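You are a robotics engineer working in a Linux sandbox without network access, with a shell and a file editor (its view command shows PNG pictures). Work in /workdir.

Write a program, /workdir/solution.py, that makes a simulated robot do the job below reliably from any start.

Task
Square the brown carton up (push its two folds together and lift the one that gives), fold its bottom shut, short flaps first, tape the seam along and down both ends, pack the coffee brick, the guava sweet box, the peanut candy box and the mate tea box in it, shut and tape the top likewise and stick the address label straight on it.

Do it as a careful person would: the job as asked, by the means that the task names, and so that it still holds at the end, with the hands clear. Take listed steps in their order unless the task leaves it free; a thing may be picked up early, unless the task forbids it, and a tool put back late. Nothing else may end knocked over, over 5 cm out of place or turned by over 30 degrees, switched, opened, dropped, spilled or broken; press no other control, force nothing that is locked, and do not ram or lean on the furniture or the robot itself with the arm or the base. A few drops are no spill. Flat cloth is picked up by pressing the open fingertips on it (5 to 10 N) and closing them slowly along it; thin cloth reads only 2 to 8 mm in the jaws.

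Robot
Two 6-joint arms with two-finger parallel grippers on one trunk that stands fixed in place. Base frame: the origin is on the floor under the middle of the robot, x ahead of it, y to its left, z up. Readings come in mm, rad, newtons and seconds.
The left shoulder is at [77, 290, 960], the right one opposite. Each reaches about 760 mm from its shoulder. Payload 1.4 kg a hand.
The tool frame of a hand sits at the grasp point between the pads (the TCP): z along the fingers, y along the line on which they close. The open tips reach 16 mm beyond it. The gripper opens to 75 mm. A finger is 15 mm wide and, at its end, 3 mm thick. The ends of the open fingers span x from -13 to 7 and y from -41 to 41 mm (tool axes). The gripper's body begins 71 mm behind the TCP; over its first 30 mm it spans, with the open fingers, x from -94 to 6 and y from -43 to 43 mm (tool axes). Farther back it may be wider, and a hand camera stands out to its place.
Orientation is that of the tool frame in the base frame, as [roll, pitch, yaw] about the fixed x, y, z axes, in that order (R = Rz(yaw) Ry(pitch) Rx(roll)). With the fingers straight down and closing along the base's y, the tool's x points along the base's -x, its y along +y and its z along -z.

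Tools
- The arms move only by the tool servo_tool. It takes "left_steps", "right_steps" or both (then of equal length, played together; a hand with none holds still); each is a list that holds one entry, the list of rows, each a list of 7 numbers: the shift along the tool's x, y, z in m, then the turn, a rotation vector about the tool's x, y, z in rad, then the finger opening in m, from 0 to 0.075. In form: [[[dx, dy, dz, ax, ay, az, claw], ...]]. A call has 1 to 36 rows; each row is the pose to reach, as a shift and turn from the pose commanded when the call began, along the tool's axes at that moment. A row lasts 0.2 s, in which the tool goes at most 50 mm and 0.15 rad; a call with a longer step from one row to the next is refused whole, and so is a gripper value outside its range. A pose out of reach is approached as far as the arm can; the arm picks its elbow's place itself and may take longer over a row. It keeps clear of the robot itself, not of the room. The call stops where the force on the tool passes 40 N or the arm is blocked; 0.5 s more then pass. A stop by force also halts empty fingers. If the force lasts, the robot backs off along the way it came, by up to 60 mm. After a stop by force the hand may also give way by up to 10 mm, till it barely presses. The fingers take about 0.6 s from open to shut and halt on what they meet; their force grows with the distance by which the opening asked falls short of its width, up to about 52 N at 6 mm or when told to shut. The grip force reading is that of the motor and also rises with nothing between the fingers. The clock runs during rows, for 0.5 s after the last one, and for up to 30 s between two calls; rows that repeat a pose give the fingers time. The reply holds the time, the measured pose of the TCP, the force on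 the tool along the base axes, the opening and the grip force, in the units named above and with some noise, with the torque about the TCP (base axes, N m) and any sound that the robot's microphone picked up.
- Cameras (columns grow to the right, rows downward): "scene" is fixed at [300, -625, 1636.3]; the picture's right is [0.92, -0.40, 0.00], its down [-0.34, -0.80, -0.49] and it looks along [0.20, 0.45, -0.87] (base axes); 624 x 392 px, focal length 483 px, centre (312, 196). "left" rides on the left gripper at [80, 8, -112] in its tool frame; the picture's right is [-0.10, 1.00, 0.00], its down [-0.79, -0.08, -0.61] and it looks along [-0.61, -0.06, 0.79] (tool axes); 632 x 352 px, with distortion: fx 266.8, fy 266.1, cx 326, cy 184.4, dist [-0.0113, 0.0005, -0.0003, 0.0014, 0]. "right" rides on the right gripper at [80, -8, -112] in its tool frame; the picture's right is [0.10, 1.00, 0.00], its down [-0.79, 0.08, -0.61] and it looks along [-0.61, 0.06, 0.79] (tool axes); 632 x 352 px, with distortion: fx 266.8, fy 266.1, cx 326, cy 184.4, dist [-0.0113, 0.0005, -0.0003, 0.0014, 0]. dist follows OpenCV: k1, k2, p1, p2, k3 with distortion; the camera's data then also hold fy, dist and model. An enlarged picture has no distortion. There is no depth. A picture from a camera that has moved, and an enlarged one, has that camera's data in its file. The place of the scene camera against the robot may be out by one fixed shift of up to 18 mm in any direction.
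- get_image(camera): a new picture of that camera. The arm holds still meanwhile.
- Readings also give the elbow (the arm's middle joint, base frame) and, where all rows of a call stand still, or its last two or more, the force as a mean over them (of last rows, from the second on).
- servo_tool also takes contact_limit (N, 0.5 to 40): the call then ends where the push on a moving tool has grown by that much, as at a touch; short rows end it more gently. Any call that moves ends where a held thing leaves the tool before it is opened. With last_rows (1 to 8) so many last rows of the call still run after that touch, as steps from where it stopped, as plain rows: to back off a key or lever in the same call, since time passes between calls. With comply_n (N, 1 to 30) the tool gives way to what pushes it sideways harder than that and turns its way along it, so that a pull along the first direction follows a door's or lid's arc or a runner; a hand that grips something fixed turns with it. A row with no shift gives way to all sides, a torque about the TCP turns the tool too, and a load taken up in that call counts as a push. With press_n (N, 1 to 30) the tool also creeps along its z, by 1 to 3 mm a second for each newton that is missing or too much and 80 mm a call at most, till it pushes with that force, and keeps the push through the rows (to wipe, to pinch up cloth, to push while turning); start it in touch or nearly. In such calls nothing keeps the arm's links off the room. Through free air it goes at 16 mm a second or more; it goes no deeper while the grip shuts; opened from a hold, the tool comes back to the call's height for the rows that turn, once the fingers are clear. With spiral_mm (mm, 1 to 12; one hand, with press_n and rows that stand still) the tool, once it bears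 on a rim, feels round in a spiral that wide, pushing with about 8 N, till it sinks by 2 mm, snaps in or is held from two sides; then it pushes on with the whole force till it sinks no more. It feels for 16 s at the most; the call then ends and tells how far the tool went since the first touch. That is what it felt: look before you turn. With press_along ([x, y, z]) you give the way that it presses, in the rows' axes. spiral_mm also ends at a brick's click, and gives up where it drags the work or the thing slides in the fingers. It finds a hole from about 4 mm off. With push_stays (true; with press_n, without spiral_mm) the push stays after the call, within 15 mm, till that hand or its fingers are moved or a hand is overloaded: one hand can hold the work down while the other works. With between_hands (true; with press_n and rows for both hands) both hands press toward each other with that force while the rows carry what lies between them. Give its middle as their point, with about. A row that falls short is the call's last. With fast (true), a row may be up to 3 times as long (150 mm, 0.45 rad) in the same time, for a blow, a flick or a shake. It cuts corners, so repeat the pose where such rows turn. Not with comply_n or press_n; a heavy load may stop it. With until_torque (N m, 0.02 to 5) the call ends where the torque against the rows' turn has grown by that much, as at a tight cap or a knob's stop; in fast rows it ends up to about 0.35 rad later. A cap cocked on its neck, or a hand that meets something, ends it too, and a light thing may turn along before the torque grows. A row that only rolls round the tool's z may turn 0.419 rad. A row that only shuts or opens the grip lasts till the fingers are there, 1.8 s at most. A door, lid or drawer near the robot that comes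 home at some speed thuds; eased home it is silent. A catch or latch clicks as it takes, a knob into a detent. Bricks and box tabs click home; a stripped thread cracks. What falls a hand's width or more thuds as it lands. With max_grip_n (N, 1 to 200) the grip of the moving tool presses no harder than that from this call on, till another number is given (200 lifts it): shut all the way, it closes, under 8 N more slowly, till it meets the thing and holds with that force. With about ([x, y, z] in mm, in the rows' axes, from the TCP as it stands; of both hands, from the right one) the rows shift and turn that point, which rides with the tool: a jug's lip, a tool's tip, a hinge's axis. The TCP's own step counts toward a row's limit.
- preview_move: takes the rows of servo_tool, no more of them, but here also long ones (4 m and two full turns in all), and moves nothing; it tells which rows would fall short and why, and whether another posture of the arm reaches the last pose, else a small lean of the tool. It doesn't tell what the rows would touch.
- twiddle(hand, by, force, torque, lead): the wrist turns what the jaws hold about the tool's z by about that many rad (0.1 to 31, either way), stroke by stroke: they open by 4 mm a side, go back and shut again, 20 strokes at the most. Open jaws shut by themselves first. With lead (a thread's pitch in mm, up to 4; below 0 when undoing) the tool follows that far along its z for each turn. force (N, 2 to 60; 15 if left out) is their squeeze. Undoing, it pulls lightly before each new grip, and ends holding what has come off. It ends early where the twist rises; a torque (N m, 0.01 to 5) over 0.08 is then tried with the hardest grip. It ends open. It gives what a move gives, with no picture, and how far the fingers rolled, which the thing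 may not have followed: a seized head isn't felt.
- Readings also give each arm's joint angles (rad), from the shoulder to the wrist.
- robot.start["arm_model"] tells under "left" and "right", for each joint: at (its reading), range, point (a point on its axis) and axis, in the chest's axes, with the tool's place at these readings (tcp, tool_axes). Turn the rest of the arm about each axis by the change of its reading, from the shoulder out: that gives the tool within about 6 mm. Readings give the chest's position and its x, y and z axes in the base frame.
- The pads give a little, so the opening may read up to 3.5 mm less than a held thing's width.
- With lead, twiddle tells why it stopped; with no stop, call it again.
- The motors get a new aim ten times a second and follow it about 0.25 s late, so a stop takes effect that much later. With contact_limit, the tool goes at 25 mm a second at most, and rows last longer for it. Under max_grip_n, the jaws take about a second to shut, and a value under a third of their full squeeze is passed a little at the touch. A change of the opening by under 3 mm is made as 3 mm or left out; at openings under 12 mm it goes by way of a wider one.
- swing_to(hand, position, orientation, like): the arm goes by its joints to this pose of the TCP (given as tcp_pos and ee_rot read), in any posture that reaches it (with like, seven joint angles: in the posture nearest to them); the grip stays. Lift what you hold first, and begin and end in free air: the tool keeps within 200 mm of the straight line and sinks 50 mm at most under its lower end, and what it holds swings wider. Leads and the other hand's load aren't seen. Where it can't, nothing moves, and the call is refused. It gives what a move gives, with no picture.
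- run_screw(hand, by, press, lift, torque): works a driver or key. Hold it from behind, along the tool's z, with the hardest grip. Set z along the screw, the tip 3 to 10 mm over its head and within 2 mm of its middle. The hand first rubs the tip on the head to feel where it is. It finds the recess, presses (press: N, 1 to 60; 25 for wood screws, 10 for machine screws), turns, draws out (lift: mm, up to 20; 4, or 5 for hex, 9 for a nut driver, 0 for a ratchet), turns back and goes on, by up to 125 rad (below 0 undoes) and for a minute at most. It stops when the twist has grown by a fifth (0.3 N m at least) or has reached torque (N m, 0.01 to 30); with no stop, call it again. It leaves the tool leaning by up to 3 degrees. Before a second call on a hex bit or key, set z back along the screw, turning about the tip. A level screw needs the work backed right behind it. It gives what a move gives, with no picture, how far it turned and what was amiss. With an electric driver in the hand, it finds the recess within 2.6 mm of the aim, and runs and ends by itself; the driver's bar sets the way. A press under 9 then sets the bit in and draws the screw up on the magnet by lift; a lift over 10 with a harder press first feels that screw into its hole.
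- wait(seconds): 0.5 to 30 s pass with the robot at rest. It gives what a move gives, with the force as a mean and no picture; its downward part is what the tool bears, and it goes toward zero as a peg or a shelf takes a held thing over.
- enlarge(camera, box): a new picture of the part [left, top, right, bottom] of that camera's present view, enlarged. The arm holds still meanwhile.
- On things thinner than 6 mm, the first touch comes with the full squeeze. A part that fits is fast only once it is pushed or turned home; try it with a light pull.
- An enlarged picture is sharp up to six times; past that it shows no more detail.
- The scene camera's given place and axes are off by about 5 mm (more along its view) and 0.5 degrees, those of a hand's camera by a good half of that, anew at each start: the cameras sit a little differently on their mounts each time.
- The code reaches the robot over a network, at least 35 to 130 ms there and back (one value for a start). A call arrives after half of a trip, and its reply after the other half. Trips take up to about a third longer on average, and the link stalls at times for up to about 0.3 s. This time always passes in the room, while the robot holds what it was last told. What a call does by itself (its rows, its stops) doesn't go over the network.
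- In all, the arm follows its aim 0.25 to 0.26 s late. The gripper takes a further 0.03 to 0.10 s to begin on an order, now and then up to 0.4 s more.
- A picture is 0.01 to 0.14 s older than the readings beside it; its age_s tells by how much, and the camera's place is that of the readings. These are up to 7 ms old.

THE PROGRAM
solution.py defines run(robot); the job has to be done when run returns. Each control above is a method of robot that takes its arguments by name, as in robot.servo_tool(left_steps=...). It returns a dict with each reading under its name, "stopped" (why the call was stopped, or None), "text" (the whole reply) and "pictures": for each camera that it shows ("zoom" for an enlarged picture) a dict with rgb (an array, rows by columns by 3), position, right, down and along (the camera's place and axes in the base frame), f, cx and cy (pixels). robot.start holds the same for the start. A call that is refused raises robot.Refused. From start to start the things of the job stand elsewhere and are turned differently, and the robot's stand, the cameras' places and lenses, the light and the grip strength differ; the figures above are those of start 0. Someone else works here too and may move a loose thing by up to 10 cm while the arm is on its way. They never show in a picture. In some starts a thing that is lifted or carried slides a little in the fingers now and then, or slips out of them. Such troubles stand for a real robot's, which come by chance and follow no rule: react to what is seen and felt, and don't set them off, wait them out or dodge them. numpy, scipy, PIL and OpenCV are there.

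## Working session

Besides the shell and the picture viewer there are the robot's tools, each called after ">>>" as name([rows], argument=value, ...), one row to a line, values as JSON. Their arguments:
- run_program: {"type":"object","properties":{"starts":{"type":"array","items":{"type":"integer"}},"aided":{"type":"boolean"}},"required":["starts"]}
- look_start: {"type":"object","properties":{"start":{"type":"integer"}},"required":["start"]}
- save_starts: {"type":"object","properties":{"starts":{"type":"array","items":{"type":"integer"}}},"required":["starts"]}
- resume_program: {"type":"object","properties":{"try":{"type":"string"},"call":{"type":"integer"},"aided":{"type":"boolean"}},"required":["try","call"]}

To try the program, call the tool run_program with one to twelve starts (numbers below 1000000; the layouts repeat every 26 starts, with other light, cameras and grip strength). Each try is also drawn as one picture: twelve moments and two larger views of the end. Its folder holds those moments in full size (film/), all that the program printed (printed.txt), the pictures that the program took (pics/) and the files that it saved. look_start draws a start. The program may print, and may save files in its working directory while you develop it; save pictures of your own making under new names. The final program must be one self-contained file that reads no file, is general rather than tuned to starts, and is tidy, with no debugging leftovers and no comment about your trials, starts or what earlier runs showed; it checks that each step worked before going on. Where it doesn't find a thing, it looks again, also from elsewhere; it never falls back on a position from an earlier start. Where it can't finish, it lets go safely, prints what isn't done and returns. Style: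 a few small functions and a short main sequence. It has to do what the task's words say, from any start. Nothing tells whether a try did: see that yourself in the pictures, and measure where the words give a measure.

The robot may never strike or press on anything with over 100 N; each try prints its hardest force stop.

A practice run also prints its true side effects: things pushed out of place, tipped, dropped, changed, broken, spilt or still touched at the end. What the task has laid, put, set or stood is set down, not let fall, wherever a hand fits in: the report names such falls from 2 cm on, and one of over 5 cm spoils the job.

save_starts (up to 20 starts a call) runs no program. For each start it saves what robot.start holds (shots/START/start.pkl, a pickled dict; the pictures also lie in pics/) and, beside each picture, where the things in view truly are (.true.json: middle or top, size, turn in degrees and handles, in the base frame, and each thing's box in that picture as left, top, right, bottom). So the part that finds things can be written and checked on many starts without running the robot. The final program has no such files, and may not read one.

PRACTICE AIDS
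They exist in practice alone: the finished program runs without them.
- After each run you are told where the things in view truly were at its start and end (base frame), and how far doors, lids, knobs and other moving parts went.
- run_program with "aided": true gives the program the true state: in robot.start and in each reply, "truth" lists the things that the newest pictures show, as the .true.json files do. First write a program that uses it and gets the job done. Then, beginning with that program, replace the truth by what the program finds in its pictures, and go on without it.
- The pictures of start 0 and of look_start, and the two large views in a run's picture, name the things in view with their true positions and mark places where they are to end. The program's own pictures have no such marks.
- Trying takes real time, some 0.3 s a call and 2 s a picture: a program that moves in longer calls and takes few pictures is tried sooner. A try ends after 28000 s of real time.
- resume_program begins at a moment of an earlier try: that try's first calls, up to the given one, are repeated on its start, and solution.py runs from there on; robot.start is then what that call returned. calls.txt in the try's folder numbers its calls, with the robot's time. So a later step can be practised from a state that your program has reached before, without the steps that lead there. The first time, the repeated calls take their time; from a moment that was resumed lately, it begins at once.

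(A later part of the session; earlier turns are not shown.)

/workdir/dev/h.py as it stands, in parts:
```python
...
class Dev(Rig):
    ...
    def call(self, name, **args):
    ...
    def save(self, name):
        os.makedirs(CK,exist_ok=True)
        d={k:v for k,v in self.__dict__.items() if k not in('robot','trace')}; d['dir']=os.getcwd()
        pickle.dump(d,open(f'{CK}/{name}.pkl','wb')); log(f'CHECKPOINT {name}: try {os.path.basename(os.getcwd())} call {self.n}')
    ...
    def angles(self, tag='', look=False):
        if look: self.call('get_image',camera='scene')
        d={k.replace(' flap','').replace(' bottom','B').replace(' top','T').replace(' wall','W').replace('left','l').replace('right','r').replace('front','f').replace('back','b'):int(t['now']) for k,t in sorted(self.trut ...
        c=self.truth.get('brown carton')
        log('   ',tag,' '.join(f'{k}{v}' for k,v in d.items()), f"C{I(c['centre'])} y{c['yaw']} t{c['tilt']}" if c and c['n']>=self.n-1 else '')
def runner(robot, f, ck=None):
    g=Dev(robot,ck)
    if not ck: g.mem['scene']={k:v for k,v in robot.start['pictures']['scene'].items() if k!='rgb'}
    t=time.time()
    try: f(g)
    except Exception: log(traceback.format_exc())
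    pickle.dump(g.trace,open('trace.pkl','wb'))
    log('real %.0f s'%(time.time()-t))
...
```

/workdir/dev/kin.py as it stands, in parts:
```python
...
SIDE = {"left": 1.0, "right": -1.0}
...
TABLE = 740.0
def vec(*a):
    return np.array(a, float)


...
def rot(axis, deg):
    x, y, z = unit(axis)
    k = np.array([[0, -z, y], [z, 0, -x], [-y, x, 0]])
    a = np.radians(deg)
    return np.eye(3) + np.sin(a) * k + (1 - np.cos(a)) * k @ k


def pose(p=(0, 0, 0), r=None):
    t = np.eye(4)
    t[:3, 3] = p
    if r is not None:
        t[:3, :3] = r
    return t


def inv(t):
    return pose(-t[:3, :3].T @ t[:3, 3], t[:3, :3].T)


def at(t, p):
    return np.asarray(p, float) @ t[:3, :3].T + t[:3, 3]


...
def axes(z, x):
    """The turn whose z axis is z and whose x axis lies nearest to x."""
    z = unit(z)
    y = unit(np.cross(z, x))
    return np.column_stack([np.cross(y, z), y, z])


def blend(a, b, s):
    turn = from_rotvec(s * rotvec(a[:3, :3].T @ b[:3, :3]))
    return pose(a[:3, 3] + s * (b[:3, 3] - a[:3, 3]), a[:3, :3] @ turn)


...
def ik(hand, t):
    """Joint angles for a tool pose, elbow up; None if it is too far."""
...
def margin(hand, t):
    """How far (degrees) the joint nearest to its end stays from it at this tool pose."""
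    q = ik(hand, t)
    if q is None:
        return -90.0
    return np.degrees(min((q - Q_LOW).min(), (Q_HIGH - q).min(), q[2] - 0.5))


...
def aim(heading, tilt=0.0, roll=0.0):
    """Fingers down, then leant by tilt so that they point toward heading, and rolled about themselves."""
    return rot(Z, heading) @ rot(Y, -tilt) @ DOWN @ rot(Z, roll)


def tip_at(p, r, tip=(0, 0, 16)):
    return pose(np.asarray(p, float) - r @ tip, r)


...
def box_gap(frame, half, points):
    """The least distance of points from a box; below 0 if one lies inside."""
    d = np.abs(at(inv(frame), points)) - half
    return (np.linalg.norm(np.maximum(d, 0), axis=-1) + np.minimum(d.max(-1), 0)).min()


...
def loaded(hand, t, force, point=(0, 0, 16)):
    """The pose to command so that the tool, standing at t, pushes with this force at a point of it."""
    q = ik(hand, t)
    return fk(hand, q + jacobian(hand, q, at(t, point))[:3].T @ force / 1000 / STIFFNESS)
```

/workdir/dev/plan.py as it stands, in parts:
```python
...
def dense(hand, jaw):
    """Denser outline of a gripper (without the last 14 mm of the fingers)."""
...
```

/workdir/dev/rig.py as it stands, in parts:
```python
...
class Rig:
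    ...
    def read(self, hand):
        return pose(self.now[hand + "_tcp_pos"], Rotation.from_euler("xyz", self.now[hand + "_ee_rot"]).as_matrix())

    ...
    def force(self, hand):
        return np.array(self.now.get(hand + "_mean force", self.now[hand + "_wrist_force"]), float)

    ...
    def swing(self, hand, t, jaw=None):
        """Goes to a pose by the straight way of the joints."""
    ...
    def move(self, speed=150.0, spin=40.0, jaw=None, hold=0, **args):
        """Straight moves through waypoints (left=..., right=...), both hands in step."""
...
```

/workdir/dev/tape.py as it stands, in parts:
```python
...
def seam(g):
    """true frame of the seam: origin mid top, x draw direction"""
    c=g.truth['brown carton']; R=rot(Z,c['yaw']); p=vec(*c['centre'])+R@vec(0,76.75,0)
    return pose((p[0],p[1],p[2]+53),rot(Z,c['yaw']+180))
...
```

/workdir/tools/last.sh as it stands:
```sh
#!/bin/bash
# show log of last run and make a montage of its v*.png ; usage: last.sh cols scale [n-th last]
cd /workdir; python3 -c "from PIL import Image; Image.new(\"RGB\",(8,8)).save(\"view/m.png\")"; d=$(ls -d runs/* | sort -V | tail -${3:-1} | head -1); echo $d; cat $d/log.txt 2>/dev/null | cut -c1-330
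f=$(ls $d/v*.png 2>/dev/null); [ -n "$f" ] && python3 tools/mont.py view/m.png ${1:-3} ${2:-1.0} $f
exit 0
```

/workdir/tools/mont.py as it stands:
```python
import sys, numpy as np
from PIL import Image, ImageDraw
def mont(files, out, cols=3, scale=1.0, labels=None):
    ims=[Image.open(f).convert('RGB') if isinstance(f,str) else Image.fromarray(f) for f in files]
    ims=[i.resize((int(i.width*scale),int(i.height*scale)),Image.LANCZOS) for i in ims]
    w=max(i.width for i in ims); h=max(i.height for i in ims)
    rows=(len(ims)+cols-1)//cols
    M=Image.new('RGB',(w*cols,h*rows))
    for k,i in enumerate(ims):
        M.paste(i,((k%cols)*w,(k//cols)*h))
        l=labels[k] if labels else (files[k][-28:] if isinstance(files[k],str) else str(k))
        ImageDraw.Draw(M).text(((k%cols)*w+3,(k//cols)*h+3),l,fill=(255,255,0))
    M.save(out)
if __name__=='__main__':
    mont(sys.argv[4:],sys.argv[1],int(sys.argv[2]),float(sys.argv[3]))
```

```bash
cd /workdir && cat > dev/turn.py <<'E'
from tape import *
def zaxis(a,e=8):
    r=np.radians(a); return TABLE+78.5*abs(np.cos(r))+max((126.5-e)*np.sin(r),-(53+e)*np.sin(r))
def rotor(F,a,phi=60,beta=30): return F@tip_at(-X*103.5,rot(X,phi-a)@rot(Y,beta)@axes(X,-Z),(-3,0,16))
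def pivot(F,phi=55,beta=50,roll=90): return F@tip_at(X*103.5,rot(X,phi)@rot(Y,-beta)@axes(-X,-Z)@rot(Z,roll))
def both(F,a,f=0,gap=0,up=0,**k):
    x=F[:3,0]; return dict(left=loaded('left',pose(Z*up-x*gap)@rotor(F,a),x*f),right=loaded('right',pose(Z*up+x*gap)@pivot(F,**k),-x*f))
def many(L): return {h:[d[h] for d in L] for h in SIDE}
def quarter(g,c0,y0,c1,y1,a0,f=10,**k):
    F0=pose((*c0,zaxis(a0)),rot(Z,y0)); F=lambda a,up:pose((*c1,zaxis(a0+a)+up),rot(Z,y1))
    B=both(F0,0,0,30,50,**k)
    for h in SIDE: g.swing(h,B[h],jaw=60 if h=='left' else 0)
    g.move(**both(F0,0,0,20,**k)); g.move(**both(F0,0,f,**k),speed=30); g.st('squeeze'); g.angles(look=True)
    g.move(**many([both(blend(F0,F(0,0),s),0,f,**k) for s in (.25,.5,.75,1)]),speed=80,spin=30); g.st('yaw'); g.angles(look=True)
    for A in ((0,10,20,30),(40,50,60),(70,80,90)):
        g.move(**many([both(F(a,18),a,f,**k) for a in A]),speed=80,spin=30); g.st(A[-1]); g.angles(look=True)
    g.pic('s',about=F(0,0)[:3,3],half=200)
    g.move(**both(F(90,-2),90,f,**k),speed=40); g.st('down'); g.angles(look=True)
    g.move(**both(F(90,0),90,0,25,**k),speed=40); g.angles('free',look=True); g.move(**both(F(90,0),90,0,40,60,**k))
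E
cat > solution.py <<'E'
import sys; sys.path.insert(0,'/workdir/dev')
from turn import *
def main(g):
    g.mem['panels']={}; g.mem['skip']=[]
    g.call('get_image',camera='scene'); S=seam(g); yaw=g.truth['brown carton']['yaw']; g.st('now'); log(I(S[:3,3]),yaw)
    g.swing('left',tip_at((330,0,980),aim(-45,30))); g.swing('right',tip_at((430,-430,960),aim(30,20)))
    quarter(g,S[:2,3],yaw,(430,-210),-85,90)
    g.pic('s',about=S[:3,3],half=200); g.save('q1')
def run(robot): runner(robot,main,'t7')
E
python3 tools/dry.py 17 t7
```

```text
Traceback (most recent call last):
  File "/workdir/dev/h.py", line 99, in runner
    try: f(g)
         ~^^^
  File "/workdir/solution.py", line 7, in main
    quarter(g,S[:2,3],yaw,(430,-210),-85,90)
    ~~~~~~~^^^^^^^^^^^^^^^^^^^^^^^^^^^^^^^^^
  File "/workdir/dev/turn.py", line 11, in quarter
    B=both(F0,0,0,30,50,**k)
  File "/workdir/dev/turn.py", line 7, in both
    x=F[:3,0]; return dict(left=loaded('left',pose(Z*up-x*gap)@rotor(F,a),x*f),right=loaded('right',pose(Z*up+x*gap)@pivot(F,**k),-x*f))
                                                                                     ~~~~~~^^^^^^^^^^^^^^^^^^^^^^^^^^^^^^^^^^^^^^^^^^^^
  File "/workdir/dev/kin.py", line 163, in loaded
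    return fk(hand, q + jacobian(hand, q, at(t, point))[:3].T @ force / 1000 / STIFFNESS)
                        ~~~~~~~~^^^^^^^^^^^^^^^^^^^^^^^
  File "/workdir/dev/kin.py", line 151, in jacobian
    s, frames = SIDE[hand], links(hand, q)
                            ~~~~~^^^^^^^^^
  File "/workdir/dev/kin.py", line 66, in links
    d = np.degrees(q)
TypeError: loop of ufunc does not support argument 0 of type NoneType which has no callable degrees method

real 0 s

dry ok, sim time 7
```

```bash
cd /workdir && python3 - <<'E'
import re
s=open('dev/turn.py').read()
s=s.replace("loaded('left',pose(Z*up-x*gap)@rotor(F,a),x*f)","loaded('left',pose(-x*gap)@rotor(F,a)@pose(-Z*up),x*f)").replace("loaded('right',pose(Z*up+x*gap)@pivot(F,**k),-x*f)","loaded('right',pose(x*gap)@pivot(F,**k)@pose(-Z*up),-x*f)")
s=s.replace("B=both(F0,0,0,30,50,**k)","B=both(F0,0,0,20,30,**k)").replace("both(F(90,0),90,0,40,60,**k)","both(F(90,0),90,0,25,50,**k)").replace("phi=55,beta=50","phi=60,beta=53")
open('dev/turn.py','w').write(s)
E
python3 - <<'E'
import sys; sys.path.insert(0,'/workdir/dev')
from turn import *
F=pose((452,-208,zaxis(90)),rot(Z,-43))
for phi in (45,60,75):
  for beta in (45,53,60):
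    print(phi,beta,[round(margin('right',pose(F[:3,0]*gap)@pivot(F,phi,beta)@pose(-Z*up))) for gap,up in ((0,0),(20,0),(20,30),(20,60))], np.degrees(ik('right',pivot(F,phi,beta))))
E
python3 tools/dry.py 17 t7
```

```text
Traceback (most recent call last):
  File "/workdir/dev/h.py", line 99, in runner
    try: f(g)
         ~^^^
  File "/workdir/solution.py", line 7, in main
    quarter(g,S[:2,3],yaw,(430,-210),-85,90)
    ~~~~~~~^^^^^^^^^^^^^^^^^^^^^^^^^^^^^^^^^
  File "/workdir/dev/turn.py", line 11, in quarter
    B=both(F0,0,0,20,30,**k)
  File "/workdir/dev/turn.py", line 7, in both
    x=F[:3,0]; return dict(left=loaded('left',pose(-x*gap)@rotor(F,a)@pose(-Z*up),x*f),right=loaded('right',pose(x*gap)@pivot(F,**k)@pose(-Z*up),-x*f))
                                                                                             ~~~~~~^^^^^^^^^^^^^^^^^^^^^^^^^^^^^^^^^^^^^^^^^^^^^^^^^^^
  File "/workdir/dev/kin.py", line 163, in loaded
    return fk(hand, q + jacobian(hand, q, at(t, point))[:3].T @ force / 1000 / STIFFNESS)
                        ~~~~~~~~^^^^^^^^^^^^^^^^^^^^^^^
  File "/workdir/dev/kin.py", line 151, in jacobian
    s, frames = SIDE[hand], links(hand, q)
                            ~~~~~^^^^^^^^^
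  File "/workdir/dev/kin.py", line 66, in links
    d = np.degrees(q)
TypeError: loop of ufunc does not support argument 0 of type NoneType which has no callable degrees method

real 0 s

dry ok, sim time 7AttributeError: 'NoneType' object has no attribute 'degrees'

The above exception was the direct cause of the following exception:

Traceback (most recent call last):
  File "<stdin>", line 6, in <module>
TypeError: loop of ufunc does not support argument 0 of type NoneType which has no callable degrees method
```

```bash
cd /workdir && cat > tools/s_flip4.py <<'E'
import sys; sys.path.insert(0,'/workdir/dev')
from turn import *
D=dense('right',0); D=D[D[:,2]<-10]
def body(F,a): return F@pose(r=rot(X,-a))@pose((0,-8+36.5,0)),vec(103.5,90,78.5)
def score(F,A,w,gaps=(0,)):
    m=min(margin('right',pose(F[:3,0]*gp)@pivot(F,*w)) for gp in gaps)
    if m<0: return m,0
    P=at(pivot(F,*w),D); return m,min(box_gap(*body(F,a),P) for a in A)
W=[(p,b,r) for p in range(-30,106,15) for b in range(30,86,5) for r in range(-180,180,30)]
for name,F,A,gaps in (('start',pose((452,-208,zaxis(90)),rot(Z,-43)),(90,),(0,25)),('start2',pose((440,-208,zaxis(90)),rot(Z,-50)),(90,),(0,25)),('turn',pose((430,-210,895),rot(Z,-85)),range(90,181,15),(0,25))):
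    out=[]
    for w in W:
        m,c=score(F,A,w,gaps); out.append((round(min(m,c*1.5)+m/100,1),w,round(m),round(c)))
    out.sort(reverse=True); print(name,*out[:6],sep='\n  ')
E
python3 tools/s_flip4.py
```

```text
start
  (np.float64(9.2), (60, 70, -180), 26, 6)
  (np.float64(9.2), (45, 70, -180), 17, 6)
  (np.float64(9.1), (75, 70, -180), 12, 6)
  (np.float64(8.8), (75, 65, -180), 9, 9)
  (np.float64(7.6), (60, 65, -180), 8, 9)
  (np.float64(7.5), (75, 65, 150), 11, 5)
start2
  (np.float64(16.4), (60, 60, -180), 16, 12)
  (np.float64(13.6), (60, 65, -180), 25, 9)
  (np.float64(13.6), (45, 65, -180), 22, 9)
  (np.float64(12.1), (60, 60, 150), 16, 8)
  (np.float64(12.1), (60, 60, -150), 19, 8)
  (np.float64(12.1), (45, 60, -150), 12, 8)
turn
  (np.float64(28.3), (45, 45, -180), 28, 20)
  (np.float64(27.1), (30, 45, -180), 27, 20)
  (np.float64(26.2), (30, 50, -180), 34, 17)
  (np.float64(25.7), (45, 40, -120), 25, 18)
  (np.float64(25.6), (45, 40, -150), 25, 19)
  (np.float64(25.5), (45, 40, -180), 25, 22)
```

```bash
cd /workdir && cat > dev/turn.py <<'E'
from tape import *
def zaxis(a,e=8):
    r=np.radians(a); return TABLE+78.5*abs(np.cos(r))+max((126.5-e)*np.sin(r),-(53+e)*np.sin(r))
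def rotor(F,a,phi=60,beta=30): return F@tip_at(-X*103.5,rot(X,phi-a)@rot(Y,beta)@axes(X,-Z),(-3,0,16))
def pivot(F,phi=55,beta=50,roll=180): return F@tip_at(X*103.5,rot(X,phi)@rot(Y,-beta)@axes(-X,-Z)@rot(Z,roll),(4,0,16))
def body(F,a): return F@pose(r=rot(X,-a))@pose((0,-8+36.5,0)),vec(103.5,90,78.5)
def both(F,a,f=0,gap=0,up=0,w=(35,45)):
    x=F[:3,0]; return dict(left=loaded('left',pose(-x*gap)@rotor(F,a)@pose(-Z*up),x*f),right=loaded('right',pose(x*gap)@pivot(F,*w)@pose(-Z*up),-x*f))
def many(L): return {h:[d[h] for d in L] for h in SIDE}
def quarter(g,c0,y0,c1,y1,a0,f=10,w0=(60,65),w1=(35,45)):
    F0=pose((*c0,zaxis(a0)),rot(Z,y0)); F=lambda a,up:pose((*c1,zaxis(a0+a)+up),rot(Z,y1))
    g.mem['panels']={'box':body(F0,a0)}
    B=both(F0,0,0,20,30,w0)
    for h in SIDE: g.swing(h,B[h],jaw=60 if h=='left' else 0)
    g.move(**both(F0,0,0,20,0,w0)); g.mem['panels']={}; g.move(**both(F0,0,f,w=w0),speed=30); g.st('squeeze'); g.angles(look=True)
    W=lambda s:vec(*w0)+s*(vec(*w1)-w0)
    log('>>',[round(box_gap(*body(blend(F0,F(0,0),s),a0),at(pivot(blend(F0,F(0,0),s),*W(s)),dense('right',0)[-120:]))) for s in (0,.25,.5,.75,1)])
    g.move(**many([both(blend(F0,F(0,0),s),0,f,w=W(s)) for s in (.25,.5,.75,1)]),speed=80,spin=30); g.st('yaw'); g.angles(look=True)
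    for A in ((0,10,20,30),(40,50,60),(70,80,90)):
        g.move(**many([both(F(a,18),a,f,w=w1) for a in A]),speed=80,spin=30); g.st(A[-1]); g.angles(look=True)
    g.pic('s',about=F(0,0)[:3,3],half=200)
    g.move(**both(F(90,-2),90,f,w=w1),speed=40); g.st('down'); g.angles(look=True)
    g.move(**both(F(90,0),90,0,25,w=w1),speed=40); g.angles('free',look=True); g.move(**both(F(90,0),90,0,25,50,w=w1))
E
python3 tools/dry.py 17 t7
```

```text
!! reach right [20. 18. 16. 13. 11.  9.  7.  5.  3.  0. -2. -6.]
>> [30, 32, 39, 43, 51]
dry ok, sim time 27
```

```bash
cd /workdir && sed -i 's/B=both(F0,0,0,20,30,w0)/B=both(F0,0,0,20,15,w0)/' dev/turn.py && python3 tools/dry.py 17 t7; grep -n -B2 'reach' /tmp/dry/log.txt | cut -c1-200
```

```text
>> [30, 32, 39, 43, 51]
dry ok, sim time 27
```

>>> resume_program(try="065_start17", call=302, aided=true)

```text
start 17: the program ran to its end; ended at 369 s after 23 calls; force stops 0; side effects: none; picture: runs/066_start17/film.png
truly, at the start (base frame, mm): brown carton middle [487.0, -77.0, 742.0], turned -91.0 degrees; coffee brick middle [372.0, 210.0, 764.0], turned -85.0 degrees; brown carton inside top [442.0, -76.0, 818.0], turned -91.0 degrees; guava sweet box middle [378.0, 110.0, 761.0], turned -90.0 degrees; peanut candy box middle [458.0, 214.0, 763.0], turned -88.0 degrees; mate tea box middle [464.0, 115.0, 764.0], turned -84.0 degrees; address label middle [576.0, 105.0, 815.0], turned -91.0 degrees; pantry tray middle [418.0, 162.0, 746.0], turned -87.0 degrees; brown carton left bottom flap middle [403.0, -50.0, 748.0], turned to 0.0 degrees (shut 90.0, open 0.0); brown carton front bottom flap middle [398.0, -75.0, 742.0], turned to 0.0 degrees (shut 90.0, open 0.0); label feeder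 middle [609.0, 105.0, 777.0], turned -91.0 degrees; brown carton left wall middle [487.0, -52.0, 748.0], turned to 2.0 degrees (shut 90.0, open 0.0); brown carton back bottom flap middle [395.0, -225.0, 751.0], turned to 0.0 degrees (shut 90.0, open 0.0); brown carton right bottom flap middle [398.0, -250.0, 744.0], turned to -0.0 degrees (shut 90.0, open 0.0); brown carton left top flap middle [572.0, -54.0, 748.0], turned to 0.0 degrees (shut 90.0, open 0.0); brown carton back wall middle [484.0, -227.0, 751.0], turned to 178.0 degrees (shut 90.0, open 0.0)
truly, at the end (base frame, mm): brown carton middle [378.0, -219.0, 866.0], turned -80.0 degrees; coffee brick middle [372.0, 210.0, 764.0], turned -85.0 degrees; brown carton inside top [454.0, -205.0, 911.0], turned -80.0 degrees; guava sweet box middle [378.0, 110.0, 761.0], turned -90.0 degrees; peanut candy box middle [458.0, 214.0, 763.0], turned -88.0 degrees; mate tea box middle [464.0, 115.0, 764.0], turned -84.0 degrees; address label middle [576.0, 105.0, 815.0], turned -91.0 degrees; brown carton left wall middle [436.0, -108.0, 866.0], turned to 87.4 degrees (shut 90.0, open 0.0); brown carton right wall middle [473.0, -309.0, 866.0], turned to 87.4 degrees (shut 90.0, open 0.0); brown carton left top flap middle [436.0, -109.0, 782.0], turned to 0.1 degrees (shut 90.0, open 0.0); brown carton right top flap middle [473.0, -309.0, 782.0], turned to 0.0 degrees (shut 90.0, open 0.0); brown carton right bottom flap middle [467.0, -271.0, 913.0], turned to 89.9 degrees (shut 90.0, open 0.0); brown carton left bottom flap middle [441.0, -146.0, 913.0], turned to 89.9 degrees (shut 90.0, open 0.0); red tape gun middle [463.0, -552.0, 769.0], turned 30.0 degrees; brown carton front bottom flap middle [416.0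, -212.0, 918.0], turned to 88.8 degrees (shut 90.0, open 0.0); brown carton front top flap middle [379.0, -219.0, 778.0], turned to 1.0 degrees (shut 90.0, open 0.0)
truly, parts that move: brown carton left bottom flap turns from 90 (shut) to 0 (open) degrees: 0 at the start, 0 to 90 on the way, 89.9 at the end; brown carton front bottom flap turns from 90 (shut) to 0 (open) degrees: 0 at the start, 0 to 88.9 on the way, 88.8 at the end; brown carton left wall turns from 90 (shut) to 0 (open) degrees: 2 at the start, 2 to 87.4 on the way, 87.4 at the end; brown carton back bottom flap turns from 90 (shut) to 0 (open) degrees: 0 at the start, 0 to 90.3 on the way, 90.2 at the end; brown carton right bottom flap turns from 90 (shut) to 0 (open) degrees: -0 at the start, -0 to 90 on the way, 89.9 at the end; brown carton left top flap turns from 90 (shut) to 0 (open) degrees: 0 at the start, 0 to 0.1 on the way, 0.1 at the end; brown carton back wall turns from 90 (shut) to 0 (open) degrees: 178 at the start, 92.6 to 178 on the way, 92.6 at the end; brown carton right wall turns from 90 (shut) to 0 (open) degrees: 87.4 at the start, 87.4 to 87.4 on the way, 87.4 at the end
```

```bash
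cd /workdir && tools/last.sh 2 1.0
```

```text
runs/066_start17
[303 t=339] now |l (323,-86,921) e(-5,2,-3) a(0,1,-1) F(2,-2,0) w75 |r (425,-581,835) e(0,-1,-5) a(0,1,0) F(1,0,-2) w60
(451,-207,919) -43.0
[309 t=356] squeeze |l (360,-135,865) e(-3,10,-4) a(2,0,2) F(-8,8,2) w60 |r (525,-291,863) e(10,-8,-7) a(-2,-4,0) F(6,-5,-1) w0
     bB90 bW92 fB88 fT0 lB90 lT0 lW87 rB90 rT0 rW87 C(411,-256,867) y-36.0 t90
>> [30, 32, 39, 43, 51]
[311 t=358] yaw |l (415,-96,867) e(10,14,-9) a(1,1,5) F(-1,6,-2) w60 |r (432,-321,870) e(3,-4,-3) a(-1,-2,0) F(2,-7,0) w0
     bB90 bW92 fB88 lB90 lT0 lW87 rB90 rT0 rW87 C(372,-219,870) y-79.0 t90
[313 t=360] 30 |l (418,-100,915) e(6,9,-9) a(2,-1,2) F(-1,7,-1) w60 |r (437,-324,909) e(8,-7,-6) a(-2,-3,0) F(1,-7,0) w0
     bB90 bW92 fB88 fT1 lB89 lT0 lW87 rB89 rT0 rW87 C(375,-226,867) y-75.0 t90
[315 t=362] 60 |l (434,-104,917) e(14,3,10) a(0,-5,1) F(-5,14,9) w60 |r (438,-328,895) e(9,-11,-5) a(-4,-3,-1) F(2,-11,1) w0
     bB90 bW92 fB88 fT0 lB89 lT0 lW87 rB89 rT0 rW87 C(381,-227,866) y-79.0 t90
[317 t=364] 90 |l (427,-96,846) e(0,6,-6) a(2,0,1) F(-4,8,1) w60 |r (433,-324,846) e(3,-8,-6) a(-3,-1,0) F(0,-7,1) w0
     bB90 bW92 fB88 fT1 lB89 lT0 lW87 rB89 rT0 rW87 C(379,-220,866) y-80.0 t90
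[320 t=366] down |l (423,-96,827) e(-4,7,-5) a(2,2,1) F(-1,7,2) w60 |r (432,-323,826) e(3,-7,-6) a(-3,-1,0) F(0,-5,1) w0
     bW92 fB88 fT1 lB89 lT0 lW87 rB89 rT0 rW87 C(378,-219,866) y-80.0 t90
    free bT-1 fB88 fT1 lB89 lT0 lW87 rB89 rT0 rW87 C(378,-219,866) y-80.0 t90
CHECKPOINT q1: try 066_start17 call 325
real 41 s
```

View /workdir/view/m.png

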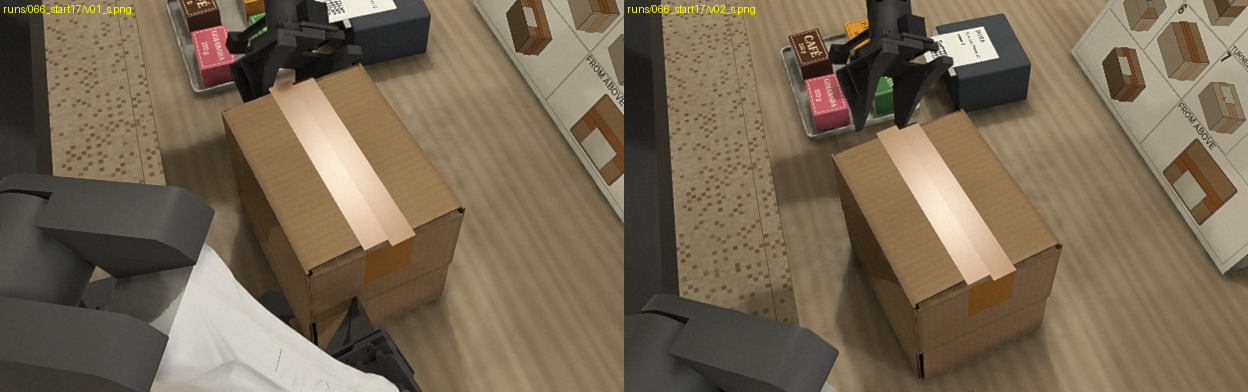

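```bash
cd /workdir
cat > solution.py <<'E'
import sys; sys.path.insert(0,'/workdir/dev')
from turn import *
def zs(g,tag):
    g.call('get_image',camera='scene'); t=g.truth; S=seam(g)
    log(tag,'z l/r/f',[(t[k]['centre'][2] if t[k]['n']==g.n else None) for k in ('left wall','right wall','brown carton')],'C',I(S[:2,3]),t['brown carton']['yaw'],t['brown carton']['tilt'],'tips',[I(at(inv(S),at(g.read(h),(0,0,16)))) for h in SIDE],'F',[I(inv(S)[:3,:3]@g.force(h)) for h in SIDE])
def main(g):
    g.mem['panels']={}
    for phi,beta,f in ((60,30,10),(60,30,20),(60,0,10),(60,0,20)):
        g.call('get_image',camera='scene'); S=seam(g); F=pose((*S[:2,3],858),rot(Z,g.truth['brown carton']['yaw'])); x=F[:3,0]
        def B(f,gap=0,up=0): return dict(left=loaded('left',pose(Z*up-x*gap)@rotor(F,0,phi,beta),x*f),right=loaded('right',pose(Z*up+x*gap)@pivot(F,40,45),-x*f))
        g.move(**B(0,15)); g.move(**B(f),speed=30); zs(g,f'{beta} {f} squeeze')
        g.move(**B(f,0,12),speed=30); zs(g,' 12'); g.move(**B(f,0,24),speed=30); zs(g,' 24'); g.call('wait',seconds=3); zs(g,' wait')
        g.move(**B(f,0,0),speed=30); g.move(**B(0,15),speed=40)
def run(robot): runner(robot,main,'q1')
E
python3 tools/dry.py 17 q1
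```

```text
dry ok, sim time 49
```

>>> resume_program(try="066_start17", call=325, aided=true)

```text
start 17: the program ran to its end; ended at 399 s after 25 calls; force stops 0; side effects: none; picture: runs/067_start17/film.png
truly, at the start (base frame, mm): brown carton middle [487.0, -77.0, 742.0], turned -91.0 degrees; coffee brick middle [372.0, 210.0, 764.0], turned -85.0 degrees; brown carton inside top [442.0, -76.0, 818.0], turned -91.0 degrees; guava sweet box middle [378.0, 110.0, 761.0], turned -90.0 degrees; peanut candy box middle [458.0, 214.0, 763.0], turned -88.0 degrees; mate tea box middle [464.0, 115.0, 764.0], turned -84.0 degrees; address label middle [576.0, 105.0, 815.0], turned -91.0 degrees; pantry tray middle [418.0, 162.0, 746.0], turned -87.0 degrees; brown carton left bottom flap middle [403.0, -50.0, 748.0], turned to 0.0 degrees (shut 90.0, open 0.0); brown carton front bottom flap middle [398.0, -75.0, 742.0], turned to 0.0 degrees (shut 90.0, open 0.0); label feeder middle [609.0, 105.0, 777.0], turned -91.0 degrees; brown carton left wall middle [487.0, -52.0, 748.0], turned to 2.0 degrees (shut 90.0, open 0.0); brown carton back bottom flap middle [395.0, -225.0, 751.0], turned to 0.0 degrees (shut 90.0, open 0.0); brown carton right bottom flap middle [398.0, -250.0, 744.0], turned to -0.0 degrees (shut 90.0, open 0.0); brown carton left top flap middle [572.0, -54.0, 748.0], turned to 0.0 degrees (shut 90.0, open 0.0); brown carton back wall middle [484.0, -227.0, 751.0], turned to 178.0 degrees (shut 90.0, open 0.0)
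truly, at the end (base frame, mm): brown carton middle [409.0, -227.0, 866.0], turned -65.0 degrees; coffee brick middle [372.0, 210.0, 764.0], turned -85.0 degrees; brown carton inside top [479.0, -195.0, 911.0], turned -65.0 degrees; guava sweet box middle [378.0, 110.0, 761.0], turned -90.0 degrees; peanut candy box middle [458.0, 214.0, 763.0], turned -88.0 degrees; mate tea box middle [464.0, 115.0, 764.0], turned -84.0 degrees; address label middle [576.0, 105.0, 815.0], turned -91.0 degrees; brown carton left wall middle [438.0, -106.0, 866.0], turned to 87.4 degrees (shut 90.0, open 0.0); brown carton right wall middle [523.0, -290.0, 866.0], turned to 87.4 degrees (shut 90.0, open 0.0); brown carton left top flap middle [438.0, -106.0, 782.0], turned to 0.1 degrees (shut 90.0, open 0.0); brown carton right bottom flap middle [509.0, -255.0, 913.0], turned to 89.9 degrees (shut 90.0, open 0.0); brown carton left bottom flap middle [452.0, -141.0, 913.0], turned to 89.9 degrees (shut 90.0, open 0.0); brown carton right top flap middle [523.0, -290.0, 782.0], turned to 0.0 degrees (shut 90.0, open 0.0); brown carton front bottom flap middle [444.0, -211.0, 918.0], turned to 88.8 degrees (shut 90.0, open 0.0); brown carton back bottom flap middle [517.0, -185.0, 917.0], turned to 90.2 degrees (shut 90.0, open 0.0); brown carton back wall middle [551.0, -169.0, 866.0], turned to 92.6 degrees (shut 90.0, open 0.0)
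truly, parts that move: brown carton left bottom flap turns from 90 (shut) to 0 (open) degrees: 0 at the start, 0 to 90 on the way, 89.9 at the end; brown carton front bottom flap turns from 90 (shut) to 0 (open) degrees: 0 at the start, 0 to 88.8 on the way, 88.8 at the end; brown carton left wall turns from 90 (shut) to 0 (open) degrees: 2 at the start, 2 to 87.4 on the way, 87.4 at the end; brown carton back bottom flap turns from 90 (shut) to 0 (open) degrees: 0 at the start, 0 to 90.3 on the way, 90.2 at the end; brown carton right bottom flap turns from 90 (shut) to 0 (open) degrees: -0 at the start, -0 to 90 on the way, 89.9 at the end; brown carton left top flap turns from 90 (shut) to 0 (open) degrees: 0 at the start, 0 to 0.1 on the way, 0.1 at the end; brown carton back wall turns from 90 (shut) to 0 (open) degrees: 178 at the start, 92.6 to 178 on the way, 92.6 at the end; brown carton front top flap turns from 90 (shut) to 0 (open) degrees: 0.8 at the start, -0.4 to 1 on the way, 1 at the end
```

```bash
cd /workdir && tools/last.sh 2 1.0
```

```text
runs/067_start17
30 10 squeeze z l/r/f [866.0, 866.0, 866.0] C (467,-202) -73.0 90 tips ['(98,7,-54)', '(-101,27,-64)'] F ['(10,0,3)', '(-9,-1,-1)']
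 12 z l/r/f [869.0, 867.0, 869.0] C (464,-202) -73.0 90 tips ['(97,5,-52)', '(-102,23,-56)'] F ['(6,-1,-4)', '(-6,0,-2)']
 24 z l/r/f [881.0, 878.0, 880.0] C (465,-202) -73.0 90 tips ['(97,6,-51)', '(-102,24,-54)'] F ['(5,-1,-3)', '(-6,0,-2)']
 wait z l/r/f [880.0, 878.0, 880.0] C (465,-202) -73.0 90 tips ['(97,6,-52)', '(-102,24,-54)'] F ['(4,-1,-3)', '(-6,0,-1)']
30 20 squeeze z l/r/f [866.0, 866.0, 866.0] C (481,-198) -66.0 90 tips ['(97,12,-48)', '(-99,25,-63)'] F ['(21,0,5)', '(-19,0,-1)']
 12 z l/r/f [868.0, 867.0, 868.0] C (479,-198) -67.0 90 tips ['(96,12,-47)', '(-100,21,-54)'] F ['(15,-1,-3)', '(-16,0,-1)']
 24 z l/r/f [876.0, 874.0, 876.0] C (477,-197) -67.0 91 tips ['(95,11,-46)', '(-101,19,-49)'] F ['(15,-1,-3)', '(-17,0,-1)']
 wait z l/r/f [876.0, 874.0, 875.0] C (477,-197) -67.0 91 tips ['(95,11,-46)', '(-101,20,-48)'] F ['(15,-1,-3)', '(-17,-1,-1)']
AttributeError: 'NoneType' object has no attribute 'degrees'

The above exception was the direct cause of the following exception:

Traceback (most recent call last):
  File "/workdir/dev/h.py", line 99, in runner
    try: f(g)
         ~^^^
  File "solution.py", line 11, in main
    g.move(**B(0,15)); g.move(**B(f),speed=30); zs(g,f'{beta} {f} squeeze')
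             ~^^^^^^
  File "solution.py", line 10, in B
    def B(f,gap=0,up=0): return dict(left=loaded('left',pose(Z*up-x*gap)@rotor(F,0,phi,beta),x*f),right=loaded('right',pose(Z*up+x*gap)@pivot(F,40,45),-x*f))
                                                                                                        ~~~~~~^^^^^^^^^^^^^^^^^^^^^^^^^^^^^^^^^^^^^^^^^^^^^^
  File "/workdir/dev/kin.py", line 163, in loaded
    return fk(hand, q + jacobian(hand, q, at(t, point))[:3].T @ force / 1000 / STIFFNESS)
                        ~~~~~~~~^^^^^^^^^^^^^^^^^^^^^^^
  File "/workdir/dev/kin.py", line 151, in jacobian
    s, frames = SIDE[hand], links(hand, q)
                            ~~~~~^^^^^^^^^
  File "/workdir/dev/kin.py", line 66, in links
    d = np.degrees(q)
TypeError: loop of ufunc does not support argument 0 of type NoneType which has no callable degrees method

real 50 s
```

```bash
cd /workdir
cat > tools/s_flip5.py <<'E'
import sys; sys.path.insert(0,'/workdir/dev')
from tape import *
def poke(h,F,phi,beta,roll):
    s=SIDE[h]; return F@tip_at(-s*X*103.5,rot(X,phi)@rot(Y,s*beta)@axes(s*X,-Z)@rot(Z,roll))
def fr(x,y,z,yaw): return pose((x,y,z),rot(Z,yaw))
if __name__=='__main__':
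 for name,FF in (('start',[fr(413,-250,867,-43)]),('startc',[fr(413,-250,867,-43),fr(400,-230,867,-65)]),('turn',[fr(385,-200,867,-88),fr(400,-200,945,-88),fr(490,-200,870,-88)]),('all',[fr(413,-250,867,-43),fr(385,-200,867,-70),fr(400,-200,945,-70),fr(490,-200,870,-70)])):
  for h in SIDE:
    D=dense(h,0); D=D[D[:,2]<-10]; out=[]
    for w in [(p,b,r) for p in range(-30,106,15) for b in range(30,71,5) for r in range(-180,180,30)]:
        m=min(margin(h,pose(-SIDE[h]*F[:3,0]*gp)@poke(h,F,*w)) for F in FF for gp in (0,25))
        if m<0: continue
        P=at(poke(h,np.eye(4),*w),D)
        c=box_gap(pose((0,55,-37)),vec(103.5,78.5,90),P) if name.startswith('start') else (-SIDE[h]*P[:,0]).min()-103.5
        out.append((float(round(min(m,c*1.5)+m/100,1)),w,round(m),round(c)))
    out.sort(reverse=True); print(name,h,*out[:4])
E
python3 tools/s_flip5.py
```

```text
start left (36.8, (-15, 30, 90), 54, 24) (36.8, (-30, 30, 90), 51, 24) (36.7, (45, 30, -90), 41, 24) (36.7, (30, 30, -90), 40, 24)
start right (15.9, (60, 70, -150), 20, 10) (13.5, (75, 70, -60), 13, 9) (13.5, (75, 70, -90), 13, 9) (13.3, (75, 70, -120), 13, 11)
startc left (36.7, (45, 30, -90), 39, 24) (36.7, (30, 30, -90), 40, 24) (36.7, (-30, 30, 90), 44, 24) (35.8, (-15, 30, 90), 35, 24)
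startc right (15.9, (60, 70, -150), 20, 10) (13.1, (75, 70, -150), 13, 12) (12.7, (75, 70, 150), 13, 9) (12.5, (75, 70, 120), 12, 10)
turn left (36.8, (30, 30, -90), 49, 24) (36.7, (45, 30, -90), 43, 24) (36.7, (15, 30, -90), 43, 24) (36.7, (0, 30, -90), 37, 24)
turn right (27.9, (45, 45, -180), 28, 18) (25.3, (45, 45, 150), 28, 17) (25.3, (45, 45, -150), 28, 17) (25.3, (45, 40, 150), 25, 19)
all left (36.3, (30, 30, -90), 36, 24) (33.1, (45, 35, -90), 35, 22) (33.1, (30, 35, -90), 36, 22) (32.9, (45, 30, -90), 33, 24)
all right (-1.4, (60, 65, 120), 5, -1) (-1.4, (45, 65, 120), 2, -1) (-5.1, (60, 65, 90), 9, -3) (-5.1, (45, 65, 90), 7, -3)
```

```bash
cd /workdir && cat > dev/turn.py <<'E'
from tape import *
def poke(h,F,phi,beta,roll):
    s=SIDE[h]; return F@tip_at(-s*X*103.5,rot(X,phi)@rot(Y,s*beta)@axes(s*X,-Z)@rot(Z,roll))
def both(F,f=0,gap=0,back=0,w=(45,45,180)):
    x=F[:3,0]; W=dict(left=(30,30,-90),right=w)
    return {h:loaded(h,pose(-SIDE[h]*x*gap)@poke(h,F,*W[h])@pose(-Z*back),SIDE[h]*x*f) for h in SIDE}
def many(L): return {h:[d[h] for d in L] for h in SIDE}
def fr(x,y,z,yaw): return pose((x,y,z),rot(Z,yaw))
def zs(g,tag):
    g.call('get_image',camera='scene'); t=g.truth; c=t['brown carton']
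    log(tag,'l/r',[(I(t[k]['centre']) if t[k]['n']==g.n else None) for k in ('left wall','right wall')],'C',I(c['centre']),c['yaw'],c['tilt'],'tips',[I(at(g.read(h),(0,0,16))) for h in SIDE],'F',[I(g.force(h)) for h in SIDE])
def tip_over(g,c,yaw,f=10):
    C=fr(*c,868,yaw); F0=C@pose((0,-50,0)); w0,w1=vec(60,68,205),vec(45,45,180)
    g.mem['panels']={'box':(C@pose((0,0,-37)),vec(103.5,78.5,90))}
    for h in SIDE: g.swing(h,both(F0,0,25,20,w0)[h],jaw=0)
    g.move(**both(F0,0,20,0,w0)); g.mem['panels']={}; g.move(**both(F0,f,w=w0),speed=30); zs(g,'squeeze')
    F1=fr(385,-200,868,-88)
    g.move(**many([both(blend(F0,F1,s),f,w=w0+s*(w1-w0)) for s in (.25,.5,.75,1)]),speed=80,spin=30); zs(g,'yaw')
    for x,z in ((390,900),(400,925),(410,945),(450,915),(470,895)):
        g.move(**both(fr(x,-200,z,-88),f),speed=50); zs(g,z)
    g.pic('s',about=(430,-200,850),half=200)
    F=fr(485,-200,866,-88); g.move(**both(F,f),speed=40); zs(g,'down'); g.move(**both(F,0,25),speed=40); zs(g,'free'); g.move(**both(F,0,30,50))
E
cat > solution.py <<'E'
import sys; sys.path.insert(0,'/workdir/dev')
from turn import *
def main(g):
    g.mem['panels']={}; g.mem['skip']=[]
    g.call('get_image',camera='scene'); S=seam(g); yaw=g.truth['brown carton']['yaw']
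    g.swing('left',tip_at((330,0,980),aim(-45,30))); g.swing('right',tip_at((430,-430,960),aim(30,20)))
    tip_over(g,S[:2,3],yaw)
    g.pic('s',about=S[:3,3],half=200); g.save('q1')
def run(robot): runner(robot,main,'t7')
E
python3 tools/dry.py 17 t7
```

```text
dry ok, sim time 30
```

>>> resume_program(try="065_start17", call=302, aided=true)

```text
start 17: the program ran to its end; ended at 372 s after 27 calls; force stops 0; side effects: wj carton back bottom is still touched; picture: runs/068_start17/film.png
truly, at the start (base frame, mm): brown carton middle [487.0, -77.0, 742.0], turned -91.0 degrees; coffee brick middle [372.0, 210.0, 764.0], turned -85.0 degrees; brown carton inside top [442.0, -76.0, 818.0], turned -91.0 degrees; guava sweet box middle [378.0, 110.0, 761.0], turned -90.0 degrees; peanut candy box middle [458.0, 214.0, 763.0], turned -88.0 degrees; mate tea box middle [464.0, 115.0, 764.0], turned -84.0 degrees; address label middle [576.0, 105.0, 815.0], turned -91.0 degrees; pantry tray middle [418.0, 162.0, 746.0], turned -87.0 degrees; brown carton left bottom flap middle [403.0, -50.0, 748.0], turned to 0.0 degrees (shut 90.0, open 0.0); brown carton front bottom flap middle [398.0, -75.0, 742.0], turned to 0.0 degrees (shut 90.0, open 0.0); label feeder middle [609.0, 105.0, 777.0], turned -91.0 degrees; brown carton left wall middle [487.0, -52.0, 748.0], turned to 2.0 degrees (shut 90.0, open 0.0); brown carton back bottom flap middle [395.0, -225.0, 751.0], turned to 0.0 degrees (shut 90.0, open 0.0); brown carton right bottom flap middle [398.0, -250.0, 744.0], turned to -0.0 degrees (shut 90.0, open 0.0); brown carton left top flap middle [572.0, -54.0, 748.0], turned to 0.0 degrees (shut 90.0, open 0.0); brown carton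 back wall middle [484.0, -227.0, 751.0], turned to 178.0 degrees (shut 90.0, open 0.0)
truly, at the end (base frame, mm): brown carton middle [342.0, -112.0, 899.0], turned -91.0 degrees; coffee brick middle [372.0, 210.0, 764.0], turned -85.0 degrees; brown carton inside top [421.0, -87.0, 931.0], turned -91.0 degrees; guava sweet box middle [378.0, 110.0, 761.0], turned -90.0 degrees; peanut candy box middle [458.0, 214.0, 763.0], turned -88.0 degrees; mate tea box middle [464.0, 115.0, 764.0], turned -84.0 degrees; address label middle [576.0, 105.0, 815.0], turned -91.0 degrees; brown carton left bottom flap middle [421.0, -40.0, 894.0], turned to 90.0 degrees (shut 90.0, open 0.0); brown carton left wall middle [421.0, -40.0, 834.0], turned to 87.4 degrees (shut 90.0, open 0.0); brown carton back bottom flap middle [460.0, -91.0, 939.0], turned to 90.3 degrees (shut 90.0, open 0.0); brown carton front bottom flap middle [383.0, -81.0, 937.0], turned to 88.8 degrees (shut 90.0, open 0.0); brown carton back wall middle [496.0, -125.0, 899.0], turned to 92.6 degrees (shut 90.0, open 0.0); brown carton right top flap middle [412.0, -251.0, 899.0], turned to -0.3 degrees (shut 90.0, open 0.0); brown carton right bottom flap middle [422.0, -137.0, 976.0], turned to 90.0 degrees (shut 90.0, open 0.0); brown carton left top flap middle [416.0, -96.0, 769.0], turned to 1.7 degrees (shut 90.0, open 0.0); brown carton back top flap middle [487.0, -181.0, 831.0], turned to 5.6 degrees (shut 90.0, open 0.0)
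truly, parts that move: brown carton left bottom flap turns from 90 (shut) to 0 (open) degrees: 0 at the start, 0 to 90 on the way, 90 at the end; brown carton front bottom flap turns from 90 (shut) to 0 (open) degrees: 0 at the start, 0 to 88.8 on the way, 88.8 at the end; brown carton left wall turns from 90 (shut) to 0 (open) degrees: 2 at the start, 2 to 87.5 on the way, 87.4 at the end; brown carton back bottom flap turns from 90 (shut) to 0 (open) degrees: 0 at the start, 0 to 90.3 on the way, 90.3 at the end; brown carton right bottom flap turns from 90 (shut) to 0 (open) degrees: -0 at the start, -0 to 90 on the way, 90 at the end; brown carton left top flap turns from 90 (shut) to 0 (open) degrees: 0 at the start, 0 to 2.7 on the way, 1.7 at the end; brown carton back wall turns from 90 (shut) to 0 (open) degrees: 178 at the start, 92.6 to 178 on the way, 92.6 at the end; brown carton front top flap turns from 90 (shut) to 0 (open) degrees: 0.8 at the start, 0.4 to 0.8 on the way, 0.8 at the end
```

```bash
cd /workdir && tools/last.sh 2 1.0
```

```text
runs/068_start17
squeeze l/r ['(370,-144,866)', '(525,-276,866)'] C (395,-266,866) -40.0 90 tips ['(342,-174,873)', '(491,-312,866)'] F ['(-8,9,0)', '(8,-7,0)']
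yaw l/r ['(421,-97,874)', '(433,-301,874)'] C (350,-201,881) -86.0 96 tips ['(390,-98,873)', '(385,-298,869)'] F ['(-2,8,0)', '(0,-8,-1)']
900 l/r ['(406,-99,866)', '(425,-302,868)'] C (339,-204,867) -85.0 90 tips ['(387,-101,903)', '(393,-301,900)'] F ['(0,6,-2)', '(1,-8,-1)']
925 l/r ['(405,-102,866)', '(426,-304,866)'] C (339,-208,866) -84.0 90 tips ['(396,-107,937)', '(398,-294,928)'] F ['(0,0,-2)', '(-1,1,0)']
945 l/r ['(405,-102,866)', '(426,-304,866)'] C (339,-208,866) -84.0 90 tips ['(405,-108,958)', '(408,-294,948)'] F ['(0,0,-2)', '(0,0,-1)']
915 l/r ['(405,-102,866)', '(426,-304,866)'] C (339,-208,866) -84.0 90 tips ['(442,-107,929)', '(446,-292,922)'] F ['(-2,2,0)', '(-3,1,0)']
895 l/r ['(419,-101,866)', '(442,-303,866)'] C (354,-207,866) -83.0 90 tips ['(462,-111,920)', '(465,-289,915)'] F ['(-1,3,5)', '(-3,0,6)']
down l/r ['(433,-99,865)', '(456,-301,865)'] C (367,-206,867) -83.0 92 tips ['(480,-118,914)', '(481,-287,910)'] F ['(-3,6,13)', '(-4,-6,14)']
free l/r ['(436,-82,866)', '(463,-282,889)'] C (373,-188,883) -82.0 94 tips ['(487,-90,915)', '(491,-327,869)'] F ['(-1,-1,15)', '(-1,1,0)']
CHECKPOINT q1: try 068_start17 call 329
real 43 s
```

View /workdir/view/m.png

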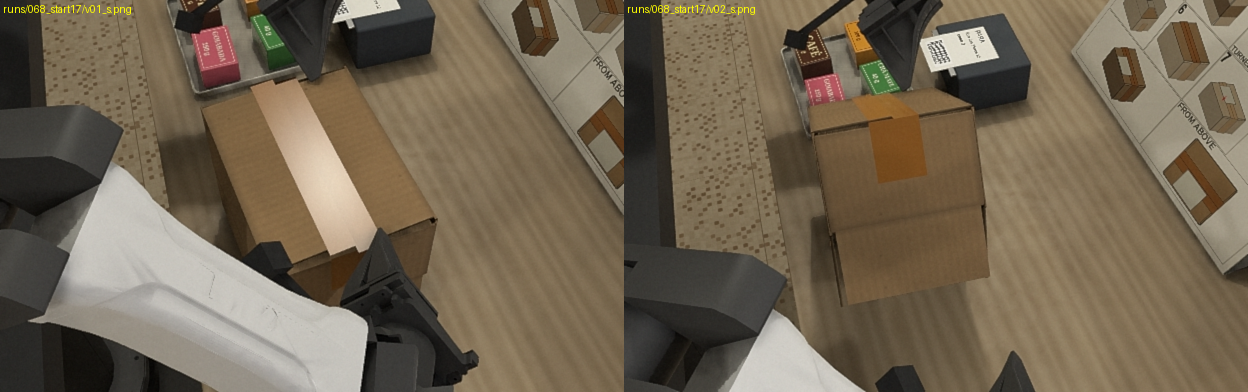

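```bash
cd /workdir && cat > solution.py <<'E'
import sys; sys.path.insert(0,'/workdir/dev')
from turn import *
def ff(g): g.call('wait',seconds=0.6); return [g.force(h).round(1).tolist() for h in SIDE],[round(at(g.read(h),(0,0,16))[2]) for h in SIDE]
def main(g):
    g.mem['panels']={}; g.mem['skip']=[]
    g.call('get_image',camera='scene'); S=seam(g); yaw=g.truth['brown carton']['yaw']
    g.swing('left',tip_at((330,0,980),aim(-45,30))); g.swing('right',tip_at((430,-430,960),aim(30,20)))
    C=fr(*S[:2,3],868,yaw); F0=C@pose((0,-25,0)); w0,w1=vec(60,68,205),vec(45,45,180); f=8
    for h in SIDE: g.swing(h,both(F0,0,25,10,w0)[h],jaw=0)
    g.move(**both(F0,0,20,0,w0)); g.move(**both(F0,f,w=w0),speed=30); F1=fr(410,-200,865,-88)
    g.move(**many([both(blend(F0,F1,s),f,w=w0+s*(w1-w0)) for s in (.25,.5,.75,1)]),speed=80,spin=30); g.move(**both(F1,0,20)); zs(g,'yaw'); g.save('q0')
    S=seam(g); F=fr(*S[:2,3],890,g.truth['brown carton']['yaw'])
    for f,gap in ((0,15),(10,0),(22,0)):
        g.move(**both(F,0,15)); g.move(**both(F,f,gap),speed=30); log(f,'top',*ff(g))
        for d in (20,40,50): g.move(**both(pose(-Z*d)@F,f,gap),speed=25); log(f,d,*ff(g))
        zs(g,'slid'); g.move(**both(pose(-Z*50)@F,0,15))
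    F=fr(*seam(g)[:2,3],860,g.truth['brown carton']['yaw'])@pose((0,-45,0))
    g.move(**both(F,0,15)); g.move(**both(F,14),speed=30); zs(g,'sq')
    for d in range(10,61,10): g.move(**both(pose(Z*d)@F,14),speed=25); zs(g,d)
def run(robot): runner(robot,main,'t7')
E
python3 tools/dry.py 17 t7
```

```text
Traceback (most recent call last):
  File "/workdir/dev/h.py", line 99, in runner
    try: f(g)
         ~^^^
  File "/workdir/solution.py", line 14, in main
    g.move(**both(F,0,15)); g.move(**both(F,f,gap),speed=30); log(f,'top',*ff(g))
             ~~~~^^^^^^^^
  File "/workdir/dev/turn.py", line 6, in both
    return {h:loaded(h,pose(-SIDE[h]*x*gap)@poke(h,F,*W[h])@pose(-Z*back),SIDE[h]*x*f) for h in SIDE}
              ~~~~~~^^^^^^^^^^^^^^^^^^^^^^^^^^^^^^^^^^^^^^^^^^^^^^^^^^^^^^^^^^^^^^^^^^
  File "/workdir/dev/kin.py", line 163, in loaded
    return fk(hand, q + jacobian(hand, q, at(t, point))[:3].T @ force / 1000 / STIFFNESS)
                        ~~~~~~~~^^^^^^^^^^^^^^^^^^^^^^^
  File "/workdir/dev/kin.py", line 151, in jacobian
    s, frames = SIDE[hand], links(hand, q)
                            ~~~~~^^^^^^^^^
  File "/workdir/dev/kin.py", line 66, in links
    d = np.degrees(q)
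TypeError: loop of ufunc does not support argument 0 of type NoneType which has no callable degrees method

real 1 s

dry ok, sim time 20
```

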